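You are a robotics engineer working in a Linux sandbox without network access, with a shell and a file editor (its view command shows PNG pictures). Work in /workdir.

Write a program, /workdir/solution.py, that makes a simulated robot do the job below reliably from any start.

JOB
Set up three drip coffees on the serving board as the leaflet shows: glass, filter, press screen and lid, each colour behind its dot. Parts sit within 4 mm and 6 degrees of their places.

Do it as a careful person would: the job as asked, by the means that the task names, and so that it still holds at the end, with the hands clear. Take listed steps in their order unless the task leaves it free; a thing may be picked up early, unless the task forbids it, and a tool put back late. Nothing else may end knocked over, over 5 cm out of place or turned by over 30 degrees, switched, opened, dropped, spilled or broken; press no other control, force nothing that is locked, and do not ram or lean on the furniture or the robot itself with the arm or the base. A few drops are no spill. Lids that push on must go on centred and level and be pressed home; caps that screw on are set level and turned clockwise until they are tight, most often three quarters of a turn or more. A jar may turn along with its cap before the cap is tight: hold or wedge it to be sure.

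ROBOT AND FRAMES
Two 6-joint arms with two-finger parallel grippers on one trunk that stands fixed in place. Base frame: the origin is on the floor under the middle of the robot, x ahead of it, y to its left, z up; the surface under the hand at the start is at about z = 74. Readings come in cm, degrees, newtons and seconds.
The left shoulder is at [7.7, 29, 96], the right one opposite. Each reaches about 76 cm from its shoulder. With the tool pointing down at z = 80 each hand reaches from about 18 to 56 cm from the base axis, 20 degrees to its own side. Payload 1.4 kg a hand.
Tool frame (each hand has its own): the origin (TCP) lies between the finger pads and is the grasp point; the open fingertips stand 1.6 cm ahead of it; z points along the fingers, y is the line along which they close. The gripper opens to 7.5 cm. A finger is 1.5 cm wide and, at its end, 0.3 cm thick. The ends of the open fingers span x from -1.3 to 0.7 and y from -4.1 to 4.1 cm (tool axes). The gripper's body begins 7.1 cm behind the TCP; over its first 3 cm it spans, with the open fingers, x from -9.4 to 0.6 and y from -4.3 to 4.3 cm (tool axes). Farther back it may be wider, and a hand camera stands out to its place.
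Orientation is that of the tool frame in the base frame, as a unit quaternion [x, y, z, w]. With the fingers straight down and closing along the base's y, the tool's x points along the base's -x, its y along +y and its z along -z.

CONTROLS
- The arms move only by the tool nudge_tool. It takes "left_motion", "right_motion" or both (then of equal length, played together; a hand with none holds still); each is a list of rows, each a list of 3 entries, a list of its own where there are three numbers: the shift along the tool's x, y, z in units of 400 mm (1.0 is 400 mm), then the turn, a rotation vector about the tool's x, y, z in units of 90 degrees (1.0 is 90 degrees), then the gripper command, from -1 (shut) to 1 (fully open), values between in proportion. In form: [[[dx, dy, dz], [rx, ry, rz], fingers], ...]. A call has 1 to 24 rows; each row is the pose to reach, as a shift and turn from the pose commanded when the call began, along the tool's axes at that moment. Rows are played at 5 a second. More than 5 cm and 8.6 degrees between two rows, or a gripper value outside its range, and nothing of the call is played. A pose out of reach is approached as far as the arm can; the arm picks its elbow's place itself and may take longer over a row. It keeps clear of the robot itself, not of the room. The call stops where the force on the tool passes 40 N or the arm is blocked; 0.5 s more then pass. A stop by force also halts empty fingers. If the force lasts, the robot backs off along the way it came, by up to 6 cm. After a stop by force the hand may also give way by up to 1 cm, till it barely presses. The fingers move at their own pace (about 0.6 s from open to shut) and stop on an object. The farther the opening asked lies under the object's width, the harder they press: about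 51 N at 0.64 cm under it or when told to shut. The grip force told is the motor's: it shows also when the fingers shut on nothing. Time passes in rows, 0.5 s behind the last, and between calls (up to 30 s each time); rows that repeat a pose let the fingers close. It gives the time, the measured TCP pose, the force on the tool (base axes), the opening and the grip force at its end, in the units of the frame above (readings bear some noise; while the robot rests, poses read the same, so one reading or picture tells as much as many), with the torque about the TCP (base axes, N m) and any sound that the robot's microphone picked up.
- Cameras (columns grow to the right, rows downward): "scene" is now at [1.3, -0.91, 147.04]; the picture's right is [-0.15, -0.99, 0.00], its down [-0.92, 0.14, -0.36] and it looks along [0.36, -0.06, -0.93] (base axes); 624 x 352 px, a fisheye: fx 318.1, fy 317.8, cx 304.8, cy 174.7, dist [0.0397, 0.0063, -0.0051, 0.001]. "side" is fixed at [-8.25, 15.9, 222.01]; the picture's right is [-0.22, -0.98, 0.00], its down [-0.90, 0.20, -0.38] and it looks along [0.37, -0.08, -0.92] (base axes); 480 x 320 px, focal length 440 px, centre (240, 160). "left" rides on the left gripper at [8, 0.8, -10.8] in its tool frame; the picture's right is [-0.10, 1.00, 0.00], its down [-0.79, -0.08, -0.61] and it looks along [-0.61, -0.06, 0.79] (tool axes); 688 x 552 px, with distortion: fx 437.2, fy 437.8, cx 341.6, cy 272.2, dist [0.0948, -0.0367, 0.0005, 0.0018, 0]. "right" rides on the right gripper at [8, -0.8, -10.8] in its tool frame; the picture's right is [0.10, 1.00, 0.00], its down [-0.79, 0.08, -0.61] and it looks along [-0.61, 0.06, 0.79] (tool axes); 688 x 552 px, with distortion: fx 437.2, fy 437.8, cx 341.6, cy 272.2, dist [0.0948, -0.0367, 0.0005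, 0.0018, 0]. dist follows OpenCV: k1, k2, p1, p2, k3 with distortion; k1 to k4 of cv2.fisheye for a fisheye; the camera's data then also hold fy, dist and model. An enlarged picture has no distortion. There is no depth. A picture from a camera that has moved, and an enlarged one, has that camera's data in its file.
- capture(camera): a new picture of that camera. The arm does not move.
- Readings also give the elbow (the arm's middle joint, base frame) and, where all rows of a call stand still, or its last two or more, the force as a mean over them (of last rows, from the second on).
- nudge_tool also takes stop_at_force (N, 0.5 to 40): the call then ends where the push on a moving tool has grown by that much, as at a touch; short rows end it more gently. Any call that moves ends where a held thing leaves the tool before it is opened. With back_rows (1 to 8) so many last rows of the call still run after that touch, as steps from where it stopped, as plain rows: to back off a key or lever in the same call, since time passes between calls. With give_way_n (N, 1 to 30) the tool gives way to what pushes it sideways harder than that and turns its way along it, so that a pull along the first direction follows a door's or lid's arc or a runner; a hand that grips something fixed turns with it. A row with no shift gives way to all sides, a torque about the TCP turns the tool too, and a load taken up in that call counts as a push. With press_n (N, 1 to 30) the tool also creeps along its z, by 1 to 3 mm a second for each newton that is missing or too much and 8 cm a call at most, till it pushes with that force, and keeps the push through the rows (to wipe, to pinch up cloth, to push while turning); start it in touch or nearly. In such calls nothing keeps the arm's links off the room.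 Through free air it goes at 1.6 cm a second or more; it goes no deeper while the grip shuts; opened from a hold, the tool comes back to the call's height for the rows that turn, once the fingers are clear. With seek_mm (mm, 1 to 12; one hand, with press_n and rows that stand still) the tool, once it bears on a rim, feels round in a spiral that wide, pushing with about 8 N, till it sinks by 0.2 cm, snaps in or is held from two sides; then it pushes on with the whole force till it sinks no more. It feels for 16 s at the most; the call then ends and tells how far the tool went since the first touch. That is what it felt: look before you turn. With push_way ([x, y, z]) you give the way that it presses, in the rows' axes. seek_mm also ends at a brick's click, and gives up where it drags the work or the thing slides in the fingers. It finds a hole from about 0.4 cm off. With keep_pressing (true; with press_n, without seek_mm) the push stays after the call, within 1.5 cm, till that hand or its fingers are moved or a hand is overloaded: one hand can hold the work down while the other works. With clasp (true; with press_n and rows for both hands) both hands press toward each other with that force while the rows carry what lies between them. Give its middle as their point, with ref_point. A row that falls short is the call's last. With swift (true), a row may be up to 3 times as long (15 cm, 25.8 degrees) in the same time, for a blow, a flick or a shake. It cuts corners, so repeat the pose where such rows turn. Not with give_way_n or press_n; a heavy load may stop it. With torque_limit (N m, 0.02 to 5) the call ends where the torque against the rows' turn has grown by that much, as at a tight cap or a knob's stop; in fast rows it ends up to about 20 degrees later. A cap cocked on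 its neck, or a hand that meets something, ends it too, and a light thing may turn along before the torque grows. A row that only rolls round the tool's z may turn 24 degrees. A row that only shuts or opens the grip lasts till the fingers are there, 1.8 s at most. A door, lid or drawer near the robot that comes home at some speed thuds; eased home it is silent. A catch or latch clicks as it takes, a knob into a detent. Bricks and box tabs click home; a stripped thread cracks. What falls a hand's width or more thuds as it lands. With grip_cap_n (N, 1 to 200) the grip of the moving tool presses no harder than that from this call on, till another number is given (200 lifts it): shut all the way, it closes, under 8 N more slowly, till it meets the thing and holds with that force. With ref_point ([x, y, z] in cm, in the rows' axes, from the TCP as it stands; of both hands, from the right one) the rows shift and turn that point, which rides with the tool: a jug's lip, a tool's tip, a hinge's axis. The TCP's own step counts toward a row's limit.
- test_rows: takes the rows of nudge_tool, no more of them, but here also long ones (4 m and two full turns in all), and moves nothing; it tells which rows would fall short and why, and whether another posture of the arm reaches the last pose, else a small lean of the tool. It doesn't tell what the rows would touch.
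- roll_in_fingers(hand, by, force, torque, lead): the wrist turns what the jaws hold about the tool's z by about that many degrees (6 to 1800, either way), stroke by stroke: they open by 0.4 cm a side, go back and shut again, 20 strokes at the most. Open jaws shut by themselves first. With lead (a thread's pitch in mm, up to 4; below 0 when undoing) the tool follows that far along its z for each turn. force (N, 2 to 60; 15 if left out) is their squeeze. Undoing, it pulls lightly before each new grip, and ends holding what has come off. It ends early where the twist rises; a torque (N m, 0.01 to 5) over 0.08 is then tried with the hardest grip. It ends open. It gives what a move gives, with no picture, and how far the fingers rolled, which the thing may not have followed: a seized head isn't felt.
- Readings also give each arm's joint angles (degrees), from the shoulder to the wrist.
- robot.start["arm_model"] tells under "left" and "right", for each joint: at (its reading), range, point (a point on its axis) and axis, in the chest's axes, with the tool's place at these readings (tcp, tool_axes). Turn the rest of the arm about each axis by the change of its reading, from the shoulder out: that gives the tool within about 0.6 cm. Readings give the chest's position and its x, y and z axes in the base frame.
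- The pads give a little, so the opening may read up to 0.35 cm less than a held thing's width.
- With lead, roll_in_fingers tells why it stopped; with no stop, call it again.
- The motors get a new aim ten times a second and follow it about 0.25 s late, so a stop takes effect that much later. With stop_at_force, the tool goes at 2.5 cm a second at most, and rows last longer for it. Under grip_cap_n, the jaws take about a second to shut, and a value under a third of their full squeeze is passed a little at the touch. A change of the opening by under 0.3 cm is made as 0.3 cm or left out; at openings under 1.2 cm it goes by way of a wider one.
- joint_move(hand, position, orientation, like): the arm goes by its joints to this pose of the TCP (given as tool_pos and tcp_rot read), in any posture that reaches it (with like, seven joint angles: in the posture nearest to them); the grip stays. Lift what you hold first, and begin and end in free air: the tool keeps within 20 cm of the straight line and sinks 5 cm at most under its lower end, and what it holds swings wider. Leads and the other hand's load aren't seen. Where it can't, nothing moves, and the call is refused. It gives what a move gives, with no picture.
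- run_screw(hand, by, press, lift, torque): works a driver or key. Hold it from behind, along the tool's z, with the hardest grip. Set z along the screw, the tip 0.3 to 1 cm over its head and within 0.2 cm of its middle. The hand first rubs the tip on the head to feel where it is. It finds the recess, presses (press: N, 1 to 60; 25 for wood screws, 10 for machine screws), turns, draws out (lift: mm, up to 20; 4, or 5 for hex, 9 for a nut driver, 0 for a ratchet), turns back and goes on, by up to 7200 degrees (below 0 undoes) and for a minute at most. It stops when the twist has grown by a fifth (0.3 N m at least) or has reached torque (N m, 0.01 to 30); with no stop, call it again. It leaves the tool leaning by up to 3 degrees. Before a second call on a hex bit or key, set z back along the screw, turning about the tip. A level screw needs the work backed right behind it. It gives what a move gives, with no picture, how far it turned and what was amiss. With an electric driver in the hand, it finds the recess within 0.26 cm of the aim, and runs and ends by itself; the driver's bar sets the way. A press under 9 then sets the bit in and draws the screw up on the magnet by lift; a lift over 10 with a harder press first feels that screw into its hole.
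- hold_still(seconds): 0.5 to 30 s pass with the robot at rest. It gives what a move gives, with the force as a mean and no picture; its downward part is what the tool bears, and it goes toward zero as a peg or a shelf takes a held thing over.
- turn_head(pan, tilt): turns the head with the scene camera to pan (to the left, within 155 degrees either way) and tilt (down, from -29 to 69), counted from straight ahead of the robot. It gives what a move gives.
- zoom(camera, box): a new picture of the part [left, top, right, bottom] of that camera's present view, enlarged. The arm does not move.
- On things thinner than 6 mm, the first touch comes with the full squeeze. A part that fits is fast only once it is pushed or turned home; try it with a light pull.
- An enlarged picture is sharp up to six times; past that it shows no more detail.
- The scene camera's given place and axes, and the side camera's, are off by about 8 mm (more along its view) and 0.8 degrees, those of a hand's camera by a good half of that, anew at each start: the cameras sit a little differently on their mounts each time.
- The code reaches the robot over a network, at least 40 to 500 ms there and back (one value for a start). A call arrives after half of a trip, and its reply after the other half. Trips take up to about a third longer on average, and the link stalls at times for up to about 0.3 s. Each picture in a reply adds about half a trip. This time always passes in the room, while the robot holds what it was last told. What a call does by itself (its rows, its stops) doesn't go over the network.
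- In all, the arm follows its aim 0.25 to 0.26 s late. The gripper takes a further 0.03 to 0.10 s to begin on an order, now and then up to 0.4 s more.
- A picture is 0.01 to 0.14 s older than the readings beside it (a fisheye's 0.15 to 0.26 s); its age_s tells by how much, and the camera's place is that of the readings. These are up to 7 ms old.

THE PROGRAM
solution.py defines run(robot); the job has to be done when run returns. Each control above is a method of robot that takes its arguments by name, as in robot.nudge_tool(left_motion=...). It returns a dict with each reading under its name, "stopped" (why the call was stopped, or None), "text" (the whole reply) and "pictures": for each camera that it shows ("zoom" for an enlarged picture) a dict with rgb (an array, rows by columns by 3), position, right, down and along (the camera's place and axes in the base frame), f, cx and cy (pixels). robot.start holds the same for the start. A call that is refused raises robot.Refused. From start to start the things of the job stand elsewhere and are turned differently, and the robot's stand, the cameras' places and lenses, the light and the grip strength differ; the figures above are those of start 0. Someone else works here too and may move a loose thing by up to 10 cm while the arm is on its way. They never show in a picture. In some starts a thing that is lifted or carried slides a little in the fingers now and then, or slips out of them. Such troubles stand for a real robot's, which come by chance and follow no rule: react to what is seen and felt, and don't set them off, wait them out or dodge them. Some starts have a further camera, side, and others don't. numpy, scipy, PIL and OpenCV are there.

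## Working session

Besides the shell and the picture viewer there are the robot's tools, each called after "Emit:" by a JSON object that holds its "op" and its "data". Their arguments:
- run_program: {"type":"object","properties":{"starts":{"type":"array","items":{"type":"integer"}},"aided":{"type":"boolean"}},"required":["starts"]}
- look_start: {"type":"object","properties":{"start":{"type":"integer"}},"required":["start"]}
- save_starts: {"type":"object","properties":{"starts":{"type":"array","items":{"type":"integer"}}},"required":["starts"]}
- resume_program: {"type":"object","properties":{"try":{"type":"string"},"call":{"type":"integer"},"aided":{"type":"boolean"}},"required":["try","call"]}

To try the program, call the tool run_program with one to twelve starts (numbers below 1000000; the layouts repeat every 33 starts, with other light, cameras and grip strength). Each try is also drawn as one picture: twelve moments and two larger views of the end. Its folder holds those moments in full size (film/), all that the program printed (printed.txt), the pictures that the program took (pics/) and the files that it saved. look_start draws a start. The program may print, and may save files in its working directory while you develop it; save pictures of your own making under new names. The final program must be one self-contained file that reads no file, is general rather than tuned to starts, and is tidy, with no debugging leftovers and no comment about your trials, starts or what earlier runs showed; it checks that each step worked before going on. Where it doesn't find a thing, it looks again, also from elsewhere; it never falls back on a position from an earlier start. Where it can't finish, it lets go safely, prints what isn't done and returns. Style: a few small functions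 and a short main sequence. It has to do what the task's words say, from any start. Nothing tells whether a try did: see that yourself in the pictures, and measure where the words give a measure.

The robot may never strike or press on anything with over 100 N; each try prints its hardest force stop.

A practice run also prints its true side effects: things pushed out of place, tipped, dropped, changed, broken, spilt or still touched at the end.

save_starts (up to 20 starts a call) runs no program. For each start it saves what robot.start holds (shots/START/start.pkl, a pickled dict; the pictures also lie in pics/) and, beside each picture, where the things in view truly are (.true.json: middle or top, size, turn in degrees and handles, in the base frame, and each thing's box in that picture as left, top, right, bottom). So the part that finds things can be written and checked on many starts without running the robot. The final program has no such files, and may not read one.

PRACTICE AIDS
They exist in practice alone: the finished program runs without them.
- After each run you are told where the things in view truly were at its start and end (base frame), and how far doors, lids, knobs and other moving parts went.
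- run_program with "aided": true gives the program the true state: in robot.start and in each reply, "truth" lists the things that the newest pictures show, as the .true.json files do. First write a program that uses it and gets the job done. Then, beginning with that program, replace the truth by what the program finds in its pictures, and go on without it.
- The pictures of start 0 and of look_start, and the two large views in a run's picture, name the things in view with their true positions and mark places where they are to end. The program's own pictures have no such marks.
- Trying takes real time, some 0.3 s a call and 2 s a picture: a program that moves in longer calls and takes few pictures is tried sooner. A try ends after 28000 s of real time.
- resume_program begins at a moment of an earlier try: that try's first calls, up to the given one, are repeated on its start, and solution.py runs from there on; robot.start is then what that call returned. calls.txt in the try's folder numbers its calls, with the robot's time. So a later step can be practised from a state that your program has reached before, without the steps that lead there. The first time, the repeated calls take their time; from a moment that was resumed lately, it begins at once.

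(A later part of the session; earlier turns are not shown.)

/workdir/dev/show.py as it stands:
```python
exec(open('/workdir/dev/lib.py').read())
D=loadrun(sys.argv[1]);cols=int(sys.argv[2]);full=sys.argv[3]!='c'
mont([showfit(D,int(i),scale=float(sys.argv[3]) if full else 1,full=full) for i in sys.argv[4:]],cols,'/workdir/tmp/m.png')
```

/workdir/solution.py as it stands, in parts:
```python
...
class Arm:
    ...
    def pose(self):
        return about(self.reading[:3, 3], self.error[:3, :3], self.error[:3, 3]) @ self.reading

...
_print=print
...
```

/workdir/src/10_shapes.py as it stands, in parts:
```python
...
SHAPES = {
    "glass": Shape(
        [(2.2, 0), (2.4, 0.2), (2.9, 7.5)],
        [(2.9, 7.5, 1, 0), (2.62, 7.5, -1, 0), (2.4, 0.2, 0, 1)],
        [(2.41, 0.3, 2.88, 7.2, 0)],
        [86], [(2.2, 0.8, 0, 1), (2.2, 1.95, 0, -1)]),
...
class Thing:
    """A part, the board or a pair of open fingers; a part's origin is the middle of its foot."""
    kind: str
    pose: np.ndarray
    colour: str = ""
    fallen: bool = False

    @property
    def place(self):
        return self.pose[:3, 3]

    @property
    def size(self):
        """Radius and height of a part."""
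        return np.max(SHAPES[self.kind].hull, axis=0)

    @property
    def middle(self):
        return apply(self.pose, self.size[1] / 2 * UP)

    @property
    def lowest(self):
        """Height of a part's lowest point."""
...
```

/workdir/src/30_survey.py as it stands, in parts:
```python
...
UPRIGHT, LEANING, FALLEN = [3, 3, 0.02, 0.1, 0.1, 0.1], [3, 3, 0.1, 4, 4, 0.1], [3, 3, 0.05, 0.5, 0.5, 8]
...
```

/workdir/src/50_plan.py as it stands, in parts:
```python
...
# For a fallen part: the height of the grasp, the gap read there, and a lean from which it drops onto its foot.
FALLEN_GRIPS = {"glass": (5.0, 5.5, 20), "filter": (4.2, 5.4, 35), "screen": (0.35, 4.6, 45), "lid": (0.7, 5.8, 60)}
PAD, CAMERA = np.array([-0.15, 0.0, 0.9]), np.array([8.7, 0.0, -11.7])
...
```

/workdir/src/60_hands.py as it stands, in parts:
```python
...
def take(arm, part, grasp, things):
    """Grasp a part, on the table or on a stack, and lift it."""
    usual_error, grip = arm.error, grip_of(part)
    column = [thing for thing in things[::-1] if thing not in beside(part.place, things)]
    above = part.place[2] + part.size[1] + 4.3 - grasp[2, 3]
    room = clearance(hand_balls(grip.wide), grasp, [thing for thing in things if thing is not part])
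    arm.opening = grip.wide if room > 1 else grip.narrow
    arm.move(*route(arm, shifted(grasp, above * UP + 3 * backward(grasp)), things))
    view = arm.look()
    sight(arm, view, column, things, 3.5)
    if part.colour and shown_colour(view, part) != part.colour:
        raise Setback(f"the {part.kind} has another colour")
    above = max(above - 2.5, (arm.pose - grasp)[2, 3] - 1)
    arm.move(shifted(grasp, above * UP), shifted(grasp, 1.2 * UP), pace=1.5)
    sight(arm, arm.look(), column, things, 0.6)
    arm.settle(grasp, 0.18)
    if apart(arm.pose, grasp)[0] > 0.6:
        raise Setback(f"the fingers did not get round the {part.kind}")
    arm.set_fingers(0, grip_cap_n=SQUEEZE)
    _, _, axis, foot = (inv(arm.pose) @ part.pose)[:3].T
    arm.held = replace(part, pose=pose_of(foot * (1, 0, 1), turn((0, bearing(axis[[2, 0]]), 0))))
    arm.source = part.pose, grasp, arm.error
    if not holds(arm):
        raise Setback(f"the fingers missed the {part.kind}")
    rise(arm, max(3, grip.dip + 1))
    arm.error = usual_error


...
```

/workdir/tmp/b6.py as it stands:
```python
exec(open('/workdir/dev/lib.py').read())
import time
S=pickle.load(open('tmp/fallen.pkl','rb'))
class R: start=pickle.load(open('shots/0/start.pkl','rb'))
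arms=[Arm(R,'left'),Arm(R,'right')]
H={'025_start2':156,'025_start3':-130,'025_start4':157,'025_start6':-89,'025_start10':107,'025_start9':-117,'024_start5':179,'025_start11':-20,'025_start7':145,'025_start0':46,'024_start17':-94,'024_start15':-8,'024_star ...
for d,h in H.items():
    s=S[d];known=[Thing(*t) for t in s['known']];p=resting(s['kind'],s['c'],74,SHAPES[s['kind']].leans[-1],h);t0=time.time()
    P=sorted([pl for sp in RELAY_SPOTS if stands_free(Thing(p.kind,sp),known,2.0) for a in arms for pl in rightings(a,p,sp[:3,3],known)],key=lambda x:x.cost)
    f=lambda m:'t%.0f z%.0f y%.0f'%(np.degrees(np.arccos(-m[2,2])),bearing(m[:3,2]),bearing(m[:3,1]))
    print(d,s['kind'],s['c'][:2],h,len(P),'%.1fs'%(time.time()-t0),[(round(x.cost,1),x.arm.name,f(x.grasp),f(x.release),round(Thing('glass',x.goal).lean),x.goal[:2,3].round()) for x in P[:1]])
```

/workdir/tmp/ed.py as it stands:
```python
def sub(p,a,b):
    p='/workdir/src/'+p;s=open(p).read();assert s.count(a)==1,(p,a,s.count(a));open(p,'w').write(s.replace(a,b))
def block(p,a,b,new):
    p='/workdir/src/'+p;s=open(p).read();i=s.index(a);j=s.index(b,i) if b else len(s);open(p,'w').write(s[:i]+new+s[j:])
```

```bash
cd /workdir; sed -i 's/"glass": (5.0, 5.5, 20)/"glass": (3.6, 5.25, 20)/' src/50_plan.py; python3 tmp/b6.py | cut -c1-170 | head -8; cat > dev/stop.py <<'E'

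# ---- practice: end once a righted part has been placed
class Enough(BaseException): pass
RIGHTED=[];_sd2=set_down;_take2=take
def set_down(arm,place,*a):
    p=_sd2(arm,place,*a);RIGHTED.append(p);return p
def take(arm,part,*a):
    if not part.fallen and any(norm((part.place-p.place)[:2])<7 and p.kind==part.kind for p in RIGHTED): _print('STANDS at',part.place);raise Enough()
    return _take2(arm,part,*a)
_run2=_run
def _run(P):
    try: _run2(P)
    except Enough: pass
E
./build.sh; cat dev/stop.py >> solution.py; python3 -c "import solution"; for s in 15 17 30 31 27; do grep -B1 "PRINT DROP" runs/024_start$s/out.txt | grep -v PRINT | tail -1 | cut -c1-40; done; head -3 runs/025_start3/calls.txt | cut -c1-150
```

```text
025_start2 glass [29.1 30.4] 156 781 0.4s [(np.float64(2.9), 'left', 't50 z-24 y66', 't30 z81 y-9', 6, array([34.,  7.]))]
025_start3 glass [31.9  2.6] -130 1710 0.7s [(np.float64(2.1), 'right', 't50 z50 y140', 't30 z-81 y-171', 6, array([34., -7.]))]
025_start4 glass [31.2 11. ] 157 2183 0.7s [(np.float64(2.3), 'left', 't50 z-23 y67', 't30 z81 y-9', 6, array([34.,  7.]))]
025_start6 glass [39.5 -2.7] -89 27 0.1s [(np.float64(35.9), 'right', 't18 z-33 y-178', 't10 z-163 y107', 86, array([37.,  1.]))]
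025_start10 glass [35.3 15.4] 107 642 0.5s [(np.float64(18.9), 'left', 't30 z-73 y17', 't40 z60 y-30', 16, array([34., 13.]))]
025_start9 glass [32.6  5.9] -117 1642 0.7s [(np.float64(2.2), 'right', 't50 z63 y153', 't30 z-81 y-171', 6, array([34., -7.]))]
024_start5 glass [42.9 44.9] 179 206 0.4s [(np.float64(28.1), 'left', 't15 z88 y88', 't0 z-47 y43', 86, array([36., -3.]))]
025_start11 glass [59.6  2.1] -20 36 0.2s [(np.float64(27.2), 'left', 't33 z-45 y69', 't30 z-137 y-47', 86, array([37.,  2.]))]
196 t356 l rows 5 [ 46.31 -11.83  89.22]
254 t494 r rows 7 [49.8  -6.28 95.12] F 
246 t446 r rows 4 [ 53.53 -22.84  93.08]
290 t586 r rows 5 [ 56.05 -34.51  86.91]
227 t405 r rows 4 [ 44.22 -21.94  85.1 ]
1 3.6 s nudge_tool
2 7.8 s nudge_tool
3 9.4 s nudge_tool
```

Emit:
{"op": "resume_program", "data": {"try": "025_start3", "call": 21}}

```text
start 3: the program ran to its end; ended at 455 s after 147 calls; force stops 0; side effects: none; picture: runs/026_start3/film.png
truly, at the start (base frame, cm): coffee glass middle [35.2, 15.9, 77.8], turned -51.0 degrees; coffee filter middle [42.2, 44.5, 76.9], turned -83.0 degrees; press screen middle [33.1, -19.7, 75.6], turned -71.0 degrees; filter lid middle [43.1, -34.3, 75.4], turned -115.0 degrees; coffee glass middle [53.1, 23.6, 77.8], turned -90.0 degrees; coffee filter middle [55.3, 34.4, 76.9], turned -36.0 degrees; press screen middle [60.6, -22.2, 75.6], turned -109.0 degrees; filter lid middle [54.2, -33.2, 75.4], turned -100.0 degrees; coffee glass middle [40.4, 34.3, 77.8], turned 21.0 degrees; coffee filter middle [55.4, 47.2, 76.9], turned -68.0 degrees; press screen middle [46.5, -26.1, 75.6], turned -78.0 degrees; filter lid middle [50.0, -45.1, 75.4], turned -129.0 degrees; serving board middle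 [48.7, 2.0, 75.1], turned -90.0 degrees; leaflet middle [78.0, 14.7, 87.3], turned -108.0 degrees
truly, at the end (base frame, cm): coffee glass middle [35.6, -6.3, 77.8], turned 19.0 degrees; coffee filter middle [42.2, 44.5, 76.9], turned -83.0 degrees; press screen middle [33.1, -19.7, 75.6], turned -71.0 degrees; filter lid middle [43.1, -34.3, 75.4], turned -115.0 degrees; coffee glass middle [49.6, 2.1, 79.0], turned -115.0 degrees; coffee filter middle [55.3, 34.4, 76.9], turned -36.0 degrees; press screen middle [60.6, -22.2, 75.6], turned -109.0 degrees; filter lid middle [54.2, -33.2, 75.4], turned -100.0 degrees; coffee glass middle [49.7, -8.3, 79.0], turned -28.0 degrees; coffee filter middle [55.4, 47.2, 76.9], turned -68.0 degrees; press screen middle [46.5, -26.1, 75.6], turned -78.0 degrees; filter lid middle [50.0, -45.1, 75.4], turned -129.0 degrees; leaflet middle [78.0, 14.7, 87.3], turned -108.0 degrees; serving board middle [48.7, 2.0, 75.1], turned -90.0 degrees
Looking again: no glass is found within reach.
Looking again: the glass is not where it was.
Looking again: the glass is not where it was.
Looking again: the glass is not where it was.
Looking again: the glass is not where it was.
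STANDS at [35.05 -6.93 74.  ]
calls 147 pics 52 cpu 183
```

```bash
cd /workdir; cat > tmp/fall.sh <<'E'
grep -vE "find_board|seen_at" runs/$1/out.txt | awk '/FALLEN/{p=1} p' | cut -c1-${3:-150} | head -${2:-70}
E
sh tmp/fall.sh 026_start3 90
```

```text
TAKE right glass  [33.77  4.79 76.39] FALLEN 86 to -130 tilt 50 head 50
 79 t209 r rows 21 [29.51  0.13 89.26] F [-1.9 -4.   1. ] gap 7.52 0.0   
      fit87 sight glass share 0.18 m 0.17 [-0.83 -0.03  1.52] [-3.2  2.6 -0.4]
PRINT Looking again: the glass is not where it was.
 81 t215 r rows 23 [ 22.79 -46.88  98.63] F [-1.3  2.3 -1.4] gap 7.52 0.1   
SURVEY [48.29  1.28 74.03] [0, 1, 1] [array([-0.11,  0.13]), array([0.07, 0.18])] missing [] off-table [('glass', array([33.99,  4.7 , 76.39]), 86)]
TAKE right glass  [33.99  4.7  76.39] FALLEN 86 to -129 tilt 50 head 51
 88 t252 r rows 21 [29.72  0.12 89.36] F [ 0.2 -1.1  2.7] gap 7.52 0.1   
      fit117 sight glass share 0.29 m 0.27 [-0.92  2.1   0.22] [-2.8  2.7  2.6]
PRINT Looking again: the glass is not where it was.
 90 t257 r rows 23 [ 22.88 -47.06  98.65] F [-0.8  1.5 -2.3] gap 7.52 0.0   
SURVEY [48.29  1.28 74.02] [0, 1, 1] [array([-0.11,  0.13]), array([0.07, 0.18])] missing [] off-table [('glass', array([33.97,  4.72, 76.39]), 86)]
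 94 t289 r rows 24 [ 52.79 -16.6   96.86] F [-4.2 -2.5 -1.8] gap 7.52 0.2   
      fit147 sight glass share 0.59 m 0.59 [-0.08  0.14  0.04] [ 0.7 -0.2 -1. ]
        err [ 0.01 -0.96 -0.42] [-2.2  2.3  2.9] 
TAKE right glass  [33.97  4.72 76.39] FALLEN 86 to -129 tilt 50 head 51
 97 t295 r rows 13 [29.21 -0.26 89.22] F [2.  3.1 0.7] gap 7.52 0.1   
      fit148 sight glass share 0.45 m 0.43 [-3.49  0.57 -1.73] [-2.8  2.8  1.1]
        err [ 0.01 -0.96 -0.42] [-2.2  2.3  2.9] REJECTED
PRINT Looking again: the glass is not where it was.
 99 t300 r rows 23 [ 21.78 -47.06  98.46] F [ 2.4 -0.9  1.1] gap 7.52 0.1   
SURVEY [47.87  1.52 73.97] [0, 1, 1] [array([-0.11,  0.14]), array([0.07, 0.17])] missing [] off-table [('glass', array([33.57,  4.94, 76.39]), 86)]
105 t334 l rows 24 [52.75 21.46 95.87] F [-3.4  1.8 -2.1] gap 7.52 0.0   
      fit178 sight glass share 0.56 m 0.56 [ 0.19 -0.15  0.05] [0. 0. 0.]
        err [-1.24 -0.65  0.08] [-0.4 -1.   1. ] 
107 t341 l rows 24 [24.06 48.18 98.02] F [2.6 3.4 2.4] gap 7.52 0.1   
108 t342 l rows 1 [23.25 48.67 97.88] F [-1.  -1.4 -1.1] gap 7.52 0.0   
TAKE right glass  [33.57  4.94 76.39] FALLEN 86 to -130 tilt 50 head 50
110 t347 r rows 21 [28.91  0.12 88.91] F [-1.6 -3.4  0. ] gap 7.52 0.1   
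      fit179 sight glass share 0.38 m 0.36 [-2.35  0.46 -1.9 ] [-3.6  3.2 -1. ]
        err [ 1.7  -2.33  0.92] [ 1.2 -1.   3.9] 
112 t351 r rows 12 [29.17  3.91 77.41] F [-0.4 -0.2  2. ] gap 7.52 0.1   
      fit180 sight glass share 0.12 m 0.10 [-0.2   0.25  0.46] [ 0.5  0.7 -0.1]
PRINT Looking again: the glass is not where it was.
114 t356 r rows 24 [ 23.31 -42.77  96.07] F [-3.3  3.3 -2.4] gap 7.52 0.1   
115 t358 r rows 3 [ 20.28 -45.74  97.13] F [ 0.8 -0.2 -1.4] gap 7.52 0.1   
SURVEY [47.87  1.52 73.97] [0, 1, 1] [array([-0.11,  0.13]), array([0.07, 0.17])] missing [] off-table [('glass', array([33.66,  5.28, 76.44]), 87)]
119 t389 r rows 24 [ 50.29 -15.21  95.11] F [-7.3 -4.6 -2.7] gap 7.52 0.1   
      fit210 sight glass share 0.69 m 0.67 [ 2.85 -0.34  2.38] [ 3.5 -3.4  0.9]
        err [-0.31 -0.85 -0.4 ] [-2.1  2.5  2.9] 
121 t396 r rows 24 [ 23.08 -46.9   98.5 ] F [ 0.1 -0.6  0.9] gap 7.52 0.0   
122 t397 r rows 1 [ 22.35 -47.18  98.42] F [ 2.3 -1.8  1.2] gap 7.52 0.1   
TAKE left glass  [33.66  5.28 76.44] FALLEN 87 to -136 tilt 40 head 44
124 t403 l rows 24 [31.88 13.63 90.29] F [-2.6  5.6  0.4] gap 7.52 0.1   
125 t406 l rows 10 [34.12  5.3  88.24] F [ 0.6 -1.5  1. ] gap 7.52 0.0   
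      fit211 sight glass share 0.52 m 0.51 [-0.34 -0.01  0.51] [-3.  -0.8  0.8]
        err [-0.76 -1.23 -0.48] [ 2.6 -0.2  0.2] 
127 t409 l rows 10 [31.34  3.54 79.21] F [0.  2.8 1.8] gap 7.52 0.0   
      fit212 sight glass share 0.40 m 0.37 [ 0.12 -0.57 -0.12] [ 0.7 -0.8 -0.4]
        err [-0.83 -0.65 -0.28] [1.9 0.5 0.5] 
129 t411 l rows 4 [31.47  3.02 77.6 ] F [-1.5  5.4  1.9] gap 7.52 0.0   
130 t414 l rows 5 [31.48  3.03 77.53] F [-0.4  0.3  0.9] gap 5.36 16.6   
131 t415 l rows 3 [31.39  2.96 80.28] F [-0.7  3.7 -0.2] gap 5.36 17.6   
SETDOWN [34.19 -7.08 74.23] lean 3 tilt 50 head -23 y 67
132 t417 l rows 4 [31.39  2.87 84.26] F [-0.2  1.3 -0.8] gap 5.36 17.9   
133 t423 l rows 24 [34.45 -5.64 82.45] F [-1.1  2.5 -0.1] gap 5.36 17.5   
134 t424 l rows 1 [34.64 -6.1  82.48] F [-0.4  1.8  0.4] gap 5.36 17.5   
135 t426 l rows 7 [34.83 -6.18 78.38] F [-0.1  0.5  0.4] gap 5.36 17.1   
136 t427 l rows 5 [34.98 -6.38 78.59] F [-0.4  1.   0.1] gap 7.52 0.0   
137 t429 l rows 4 [35.02 -6.42 83.06] F [ 0.5 -0.4 -2.2] gap 7.52 0.0   
138 t434 l rows 24 [27.37 43.54 96.72] F [-2.2 -1.7 -2.5] gap 7.52 0.1   
139 t436 l rows 4 [23.27 48.66 98.05] F [-1.1 -2.8 -1.9] gap 7.52 0.1   
SURVEY [48.06  1.38 73.99] [0, 1, 1] [array([-0.11,  0.13]), array([0.07, 0.17])] missing [] off-table []
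145 t454 l rows 24 [53.24 21.11 95.83] F [-3.6  1.5  0.1] gap 7.52 0.1   
      fit242 sight glass share 0.57 m 0.57 [-0.21  0.1   0.02] [-0.1 -0.2 -0. ]
        err [-0.97 -0.8   0.1 ] [-0.3 -0.8  1. ] 
```

```bash
cd /workdir; python3 dev/show.py runs/026_start3 4 0.58 87 117 148 179 180 211 212
```

```text
(no output)
```

View /workdir/tmp/m.png

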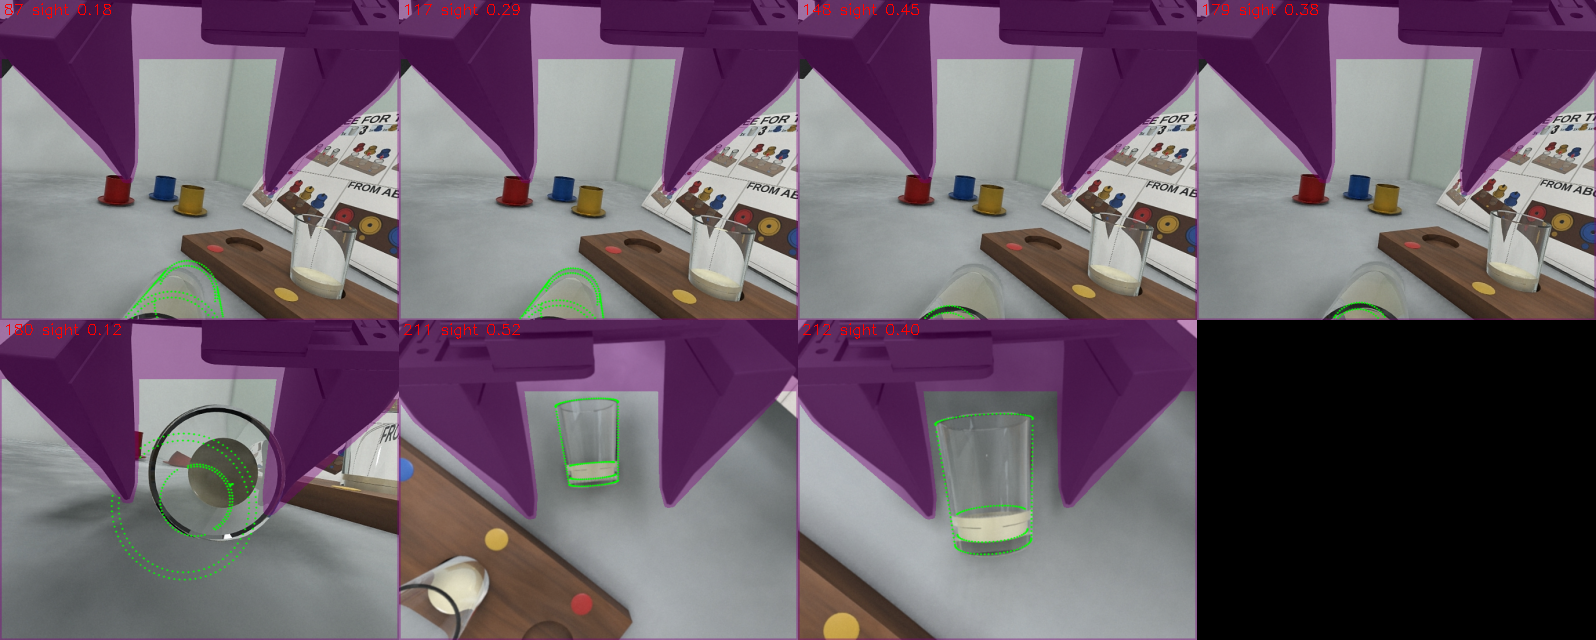

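```bash
cd /workdir; python3 - <<'E'
exec(open('tmp/ed.py').read())
block('10_shapes.py','''    @property
    def lowest''','''    @property
    def lean''','''    @property
    def span(self):
        """Heights of a part's lowest and highest point."""
        radii, heights = np.transpose(SHAPES[self.kind].hull)
        axis, rim = self.place[2] + heights * self.pose[2, 2], radii * norm(self.pose[2, :2])
        return (axis - rim).min(), (axis + rim).max()

''')
sub('60_hands.py','part.place[2] + part.size[1] + 4.3','part.span[1] + 4.3')
E
sed -i 's/\.lowest\b/.span[0]/g' src/*.py; grep -n "span\[" src/*.py; ./build.sh; cat dev/stop.py >> solution.py
```

```text
src/30_survey.py:73:    return part.moved(pose_of(np.r_[spot[:2] - part.middle[:2], ground - part.span[0]]))
src/30_survey.py:124:        if part.span[0] > TABLE + BOARD_TOP / 2:
src/50_plan.py:114:        drop = (TABLE + 0.1 - goal.span[0]) * UP
src/60_hands.py:68:    above = part.span[1] + 4.3 - grasp[2, 3]
```

Emit:
{"op": "resume_program", "data": {"try": "025_start9", "call": 22}}

```text
start 9: the program ran to its end; ended at 304 s after 107 calls; force stops 0; side effects: none; picture: runs/027_start9/film.png
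truly, at the start (base frame, cm): coffee glass middle [35.2, 14.5, 77.8], turned -115.0 degrees; coffee filter middle [39.7, 34.6, 76.9], turned -91.0 degrees; press screen middle [47.1, -32.3, 75.6], turned -92.0 degrees; filter lid middle [35.7, -47.7, 75.4], turned -103.0 degrees; coffee glass middle [62.0, 13.3, 77.8], turned -94.0 degrees; coffee filter middle [46.3, 22.2, 76.9], turned -91.0 degrees; press screen middle [54.6, -29.8, 75.6], turned -71.0 degrees; filter lid middle [43.9, -41.8, 75.4], turned -87.0 degrees; coffee glass middle [52.5, 13.2, 77.8], turned -101.0 degrees; coffee filter middle [51.1, 40.6, 76.9], turned -116.0 degrees; press screen middle [34.7, -36.5, 75.6], turned -56.0 degrees; filter lid middle [48.7, -56.5, 75.4], turned 48.0 degrees; serving board middle [48.7, -8.0, 75.1], turned -90.0 degrees
truly, at the end (base frame, cm): coffee glass middle [34.4, -6.6, 77.8], turned -57.0 degrees; coffee filter middle [39.7, 34.6, 76.9], turned -91.0 degrees; press screen middle [47.1, -32.3, 75.6], turned -92.0 degrees; filter lid middle [35.7, -47.7, 75.4], turned -103.0 degrees; coffee glass middle [49.7, -8.1, 79.0], turned -121.0 degrees; coffee filter middle [46.3, 22.2, 76.9], turned -91.0 degrees; press screen middle [54.6, -29.8, 75.6], turned -71.0 degrees; filter lid middle [43.9, -41.8, 75.4], turned -87.0 degrees; coffee glass middle [49.8, -18.4, 79.0], turned -128.0 degrees; coffee filter middle [51.1, 40.6, 76.9], turned -116.0 degrees; press screen middle [34.7, -36.5, 75.6], turned -56.0 degrees; filter lid middle [48.7, -56.5, 75.4], turned 48.0 degrees
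Looking again: no glass is found within reach.
Looking again: the glass is not where it was.
STANDS at [34.51 -7.12 73.99]
calls 107 pics 36 cpu 100
```

Emit:
{"op": "resume_program", "data": {"try": "025_start7", "call": 118}}

```text
start 7: the program ran to its end; ended at 422 s after 86 calls; force stops 0; side effects: none; picture: runs/028_start7/film.png
truly, at the start (base frame, cm): coffee glass middle [40.0, 25.2, 77.8], turned -179.0 degrees; coffee filter middle [46.2, 33.9, 76.9], turned -86.0 degrees; press screen middle [38.9, -19.0, 75.6], turned 177.0 degrees; filter lid middle [32.1, -32.5, 75.4], turned -78.0 degrees; coffee glass middle [53.7, 23.6, 77.8], turned -93.0 degrees; coffee filter middle [64.9, 34.2, 76.9], turned -83.0 degrees; press screen middle [61.2, -21.3, 75.6], turned -123.0 degrees; filter lid middle [51.4, -29.9, 75.4], turned -92.0 degrees; coffee glass middle [34.6, 37.4, 77.8], turned 79.0 degrees; coffee filter middle [59.6, 48.8, 76.9], turned -113.0 degrees; press screen middle [53.5, -18.5, 75.6], turned -88.0 degrees; filter lid middle [49.0, -42.1, 75.4], turned -150.0 degrees; serving board middle [48.7, 2.0, 75.1], turned -90.0 degrees
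truly, at the end (base frame, cm): coffee glass middle [49.7, 1.9, 79.0], turned 156.0 degrees; coffee filter middle [49.7, 12.4, 85.0], turned -122.0 degrees; press screen middle [38.9, -19.0, 75.6], turned 177.0 degrees; filter lid middle [32.1, -32.5, 75.4], turned -78.0 degrees; coffee glass middle [49.8, 12.4, 79.0], turned -107.0 degrees; coffee filter middle [49.6, 1.9, 85.0], turned -123.0 degrees; press screen middle [61.2, -21.3, 75.6], turned -123.0 degrees; filter lid middle [51.4, -29.9, 75.4], turned -92.0 degrees; coffee glass middle [49.7, -8.5, 79.0], turned 21.0 degrees; coffee filter middle [34.4, 14.4, 76.9], turned -17.0 degrees; press screen middle [53.5, -18.5, 75.6], turned -88.0 degrees; filter lid middle [49.0, -42.1, 75.4], turned -150.0 degrees
Looking again: no filter is found within reach.
STANDS at [34.16 13.13 74.  ]
calls 86 pics 29 cpu 56
```

Emit:
{"op": "resume_program", "data": {"try": "024_start17", "call": 254}}

```text
start 17: the program ran to its end; ended at 531 s after 34 calls; force stops 0; side effects: none; picture: runs/029_start17/film.png
truly, at the start (base frame, cm): coffee glass middle [39.7, 16.0, 77.8], turned -29.0 degrees; coffee filter middle [39.2, 43.3, 76.9], turned -89.0 degrees; press screen middle [36.7, -3.1, 75.6], turned -94.0 degrees; filter lid middle [46.7, -29.0, 75.4], turned -108.0 degrees; coffee glass middle [49.5, 28.5, 77.8], turned -87.0 degrees; coffee filter middle [70.6, 37.4, 76.9], turned -111.0 degrees; press screen middle [49.2, -14.3, 75.6], turned -68.0 degrees; filter lid middle [64.9, -27.1, 75.4], turned -72.0 degrees; coffee glass middle [50.7, 38.2, 77.8], turned -94.0 degrees; coffee filter middle [68.9, 53.2, 76.9], turned -120.0 degrees; press screen middle [58.4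, -16.3, 75.6], turned -62.0 degrees; filter lid middle [67.8, -37.3, 75.4], turned -63.0 degrees
truly, at the end (base frame, cm): coffee glass middle [54.6, -3.5, 79.0], turned -56.0 degrees; coffee filter middle [54.6, 17.5, 85.0], turned -128.0 degrees; press screen middle [54.7, 17.6, 86.1], turned -64.0 degrees; filter lid middle [46.7, -29.0, 75.4], turned -108.0 degrees; coffee glass middle [54.7, 6.9, 79.0], turned -115.0 degrees; coffee filter middle [54.6, 6.9, 85.0], turned -143.0 degrees; press screen middle [50.0, -14.2, 75.4], turned 46.0 degrees; filter lid middle [64.9, -27.1, 75.4], turned -72.0 degrees; coffee glass middle [54.7, 17.4, 79.0], turned -119.0 degrees; coffee filter middle [54.6, -3.4, 85.0], turned 157.0 degrees; press screen middle [54.4, -21.4, 75.6], turned -68.0 degrees; filter lid middle [67.8, -37.3, 75.4], turned -63.0 degrees
Looking again: the board is not found.
Looking again: the board is not found.
Looking again: the board is not found.
Looking again: the board is not found.
Looking again: the board is not found.
Looking again: the board is not found.
Looking again: the board is not found.
Not done: all of it
calls 34 pics 27 cpu 11
```

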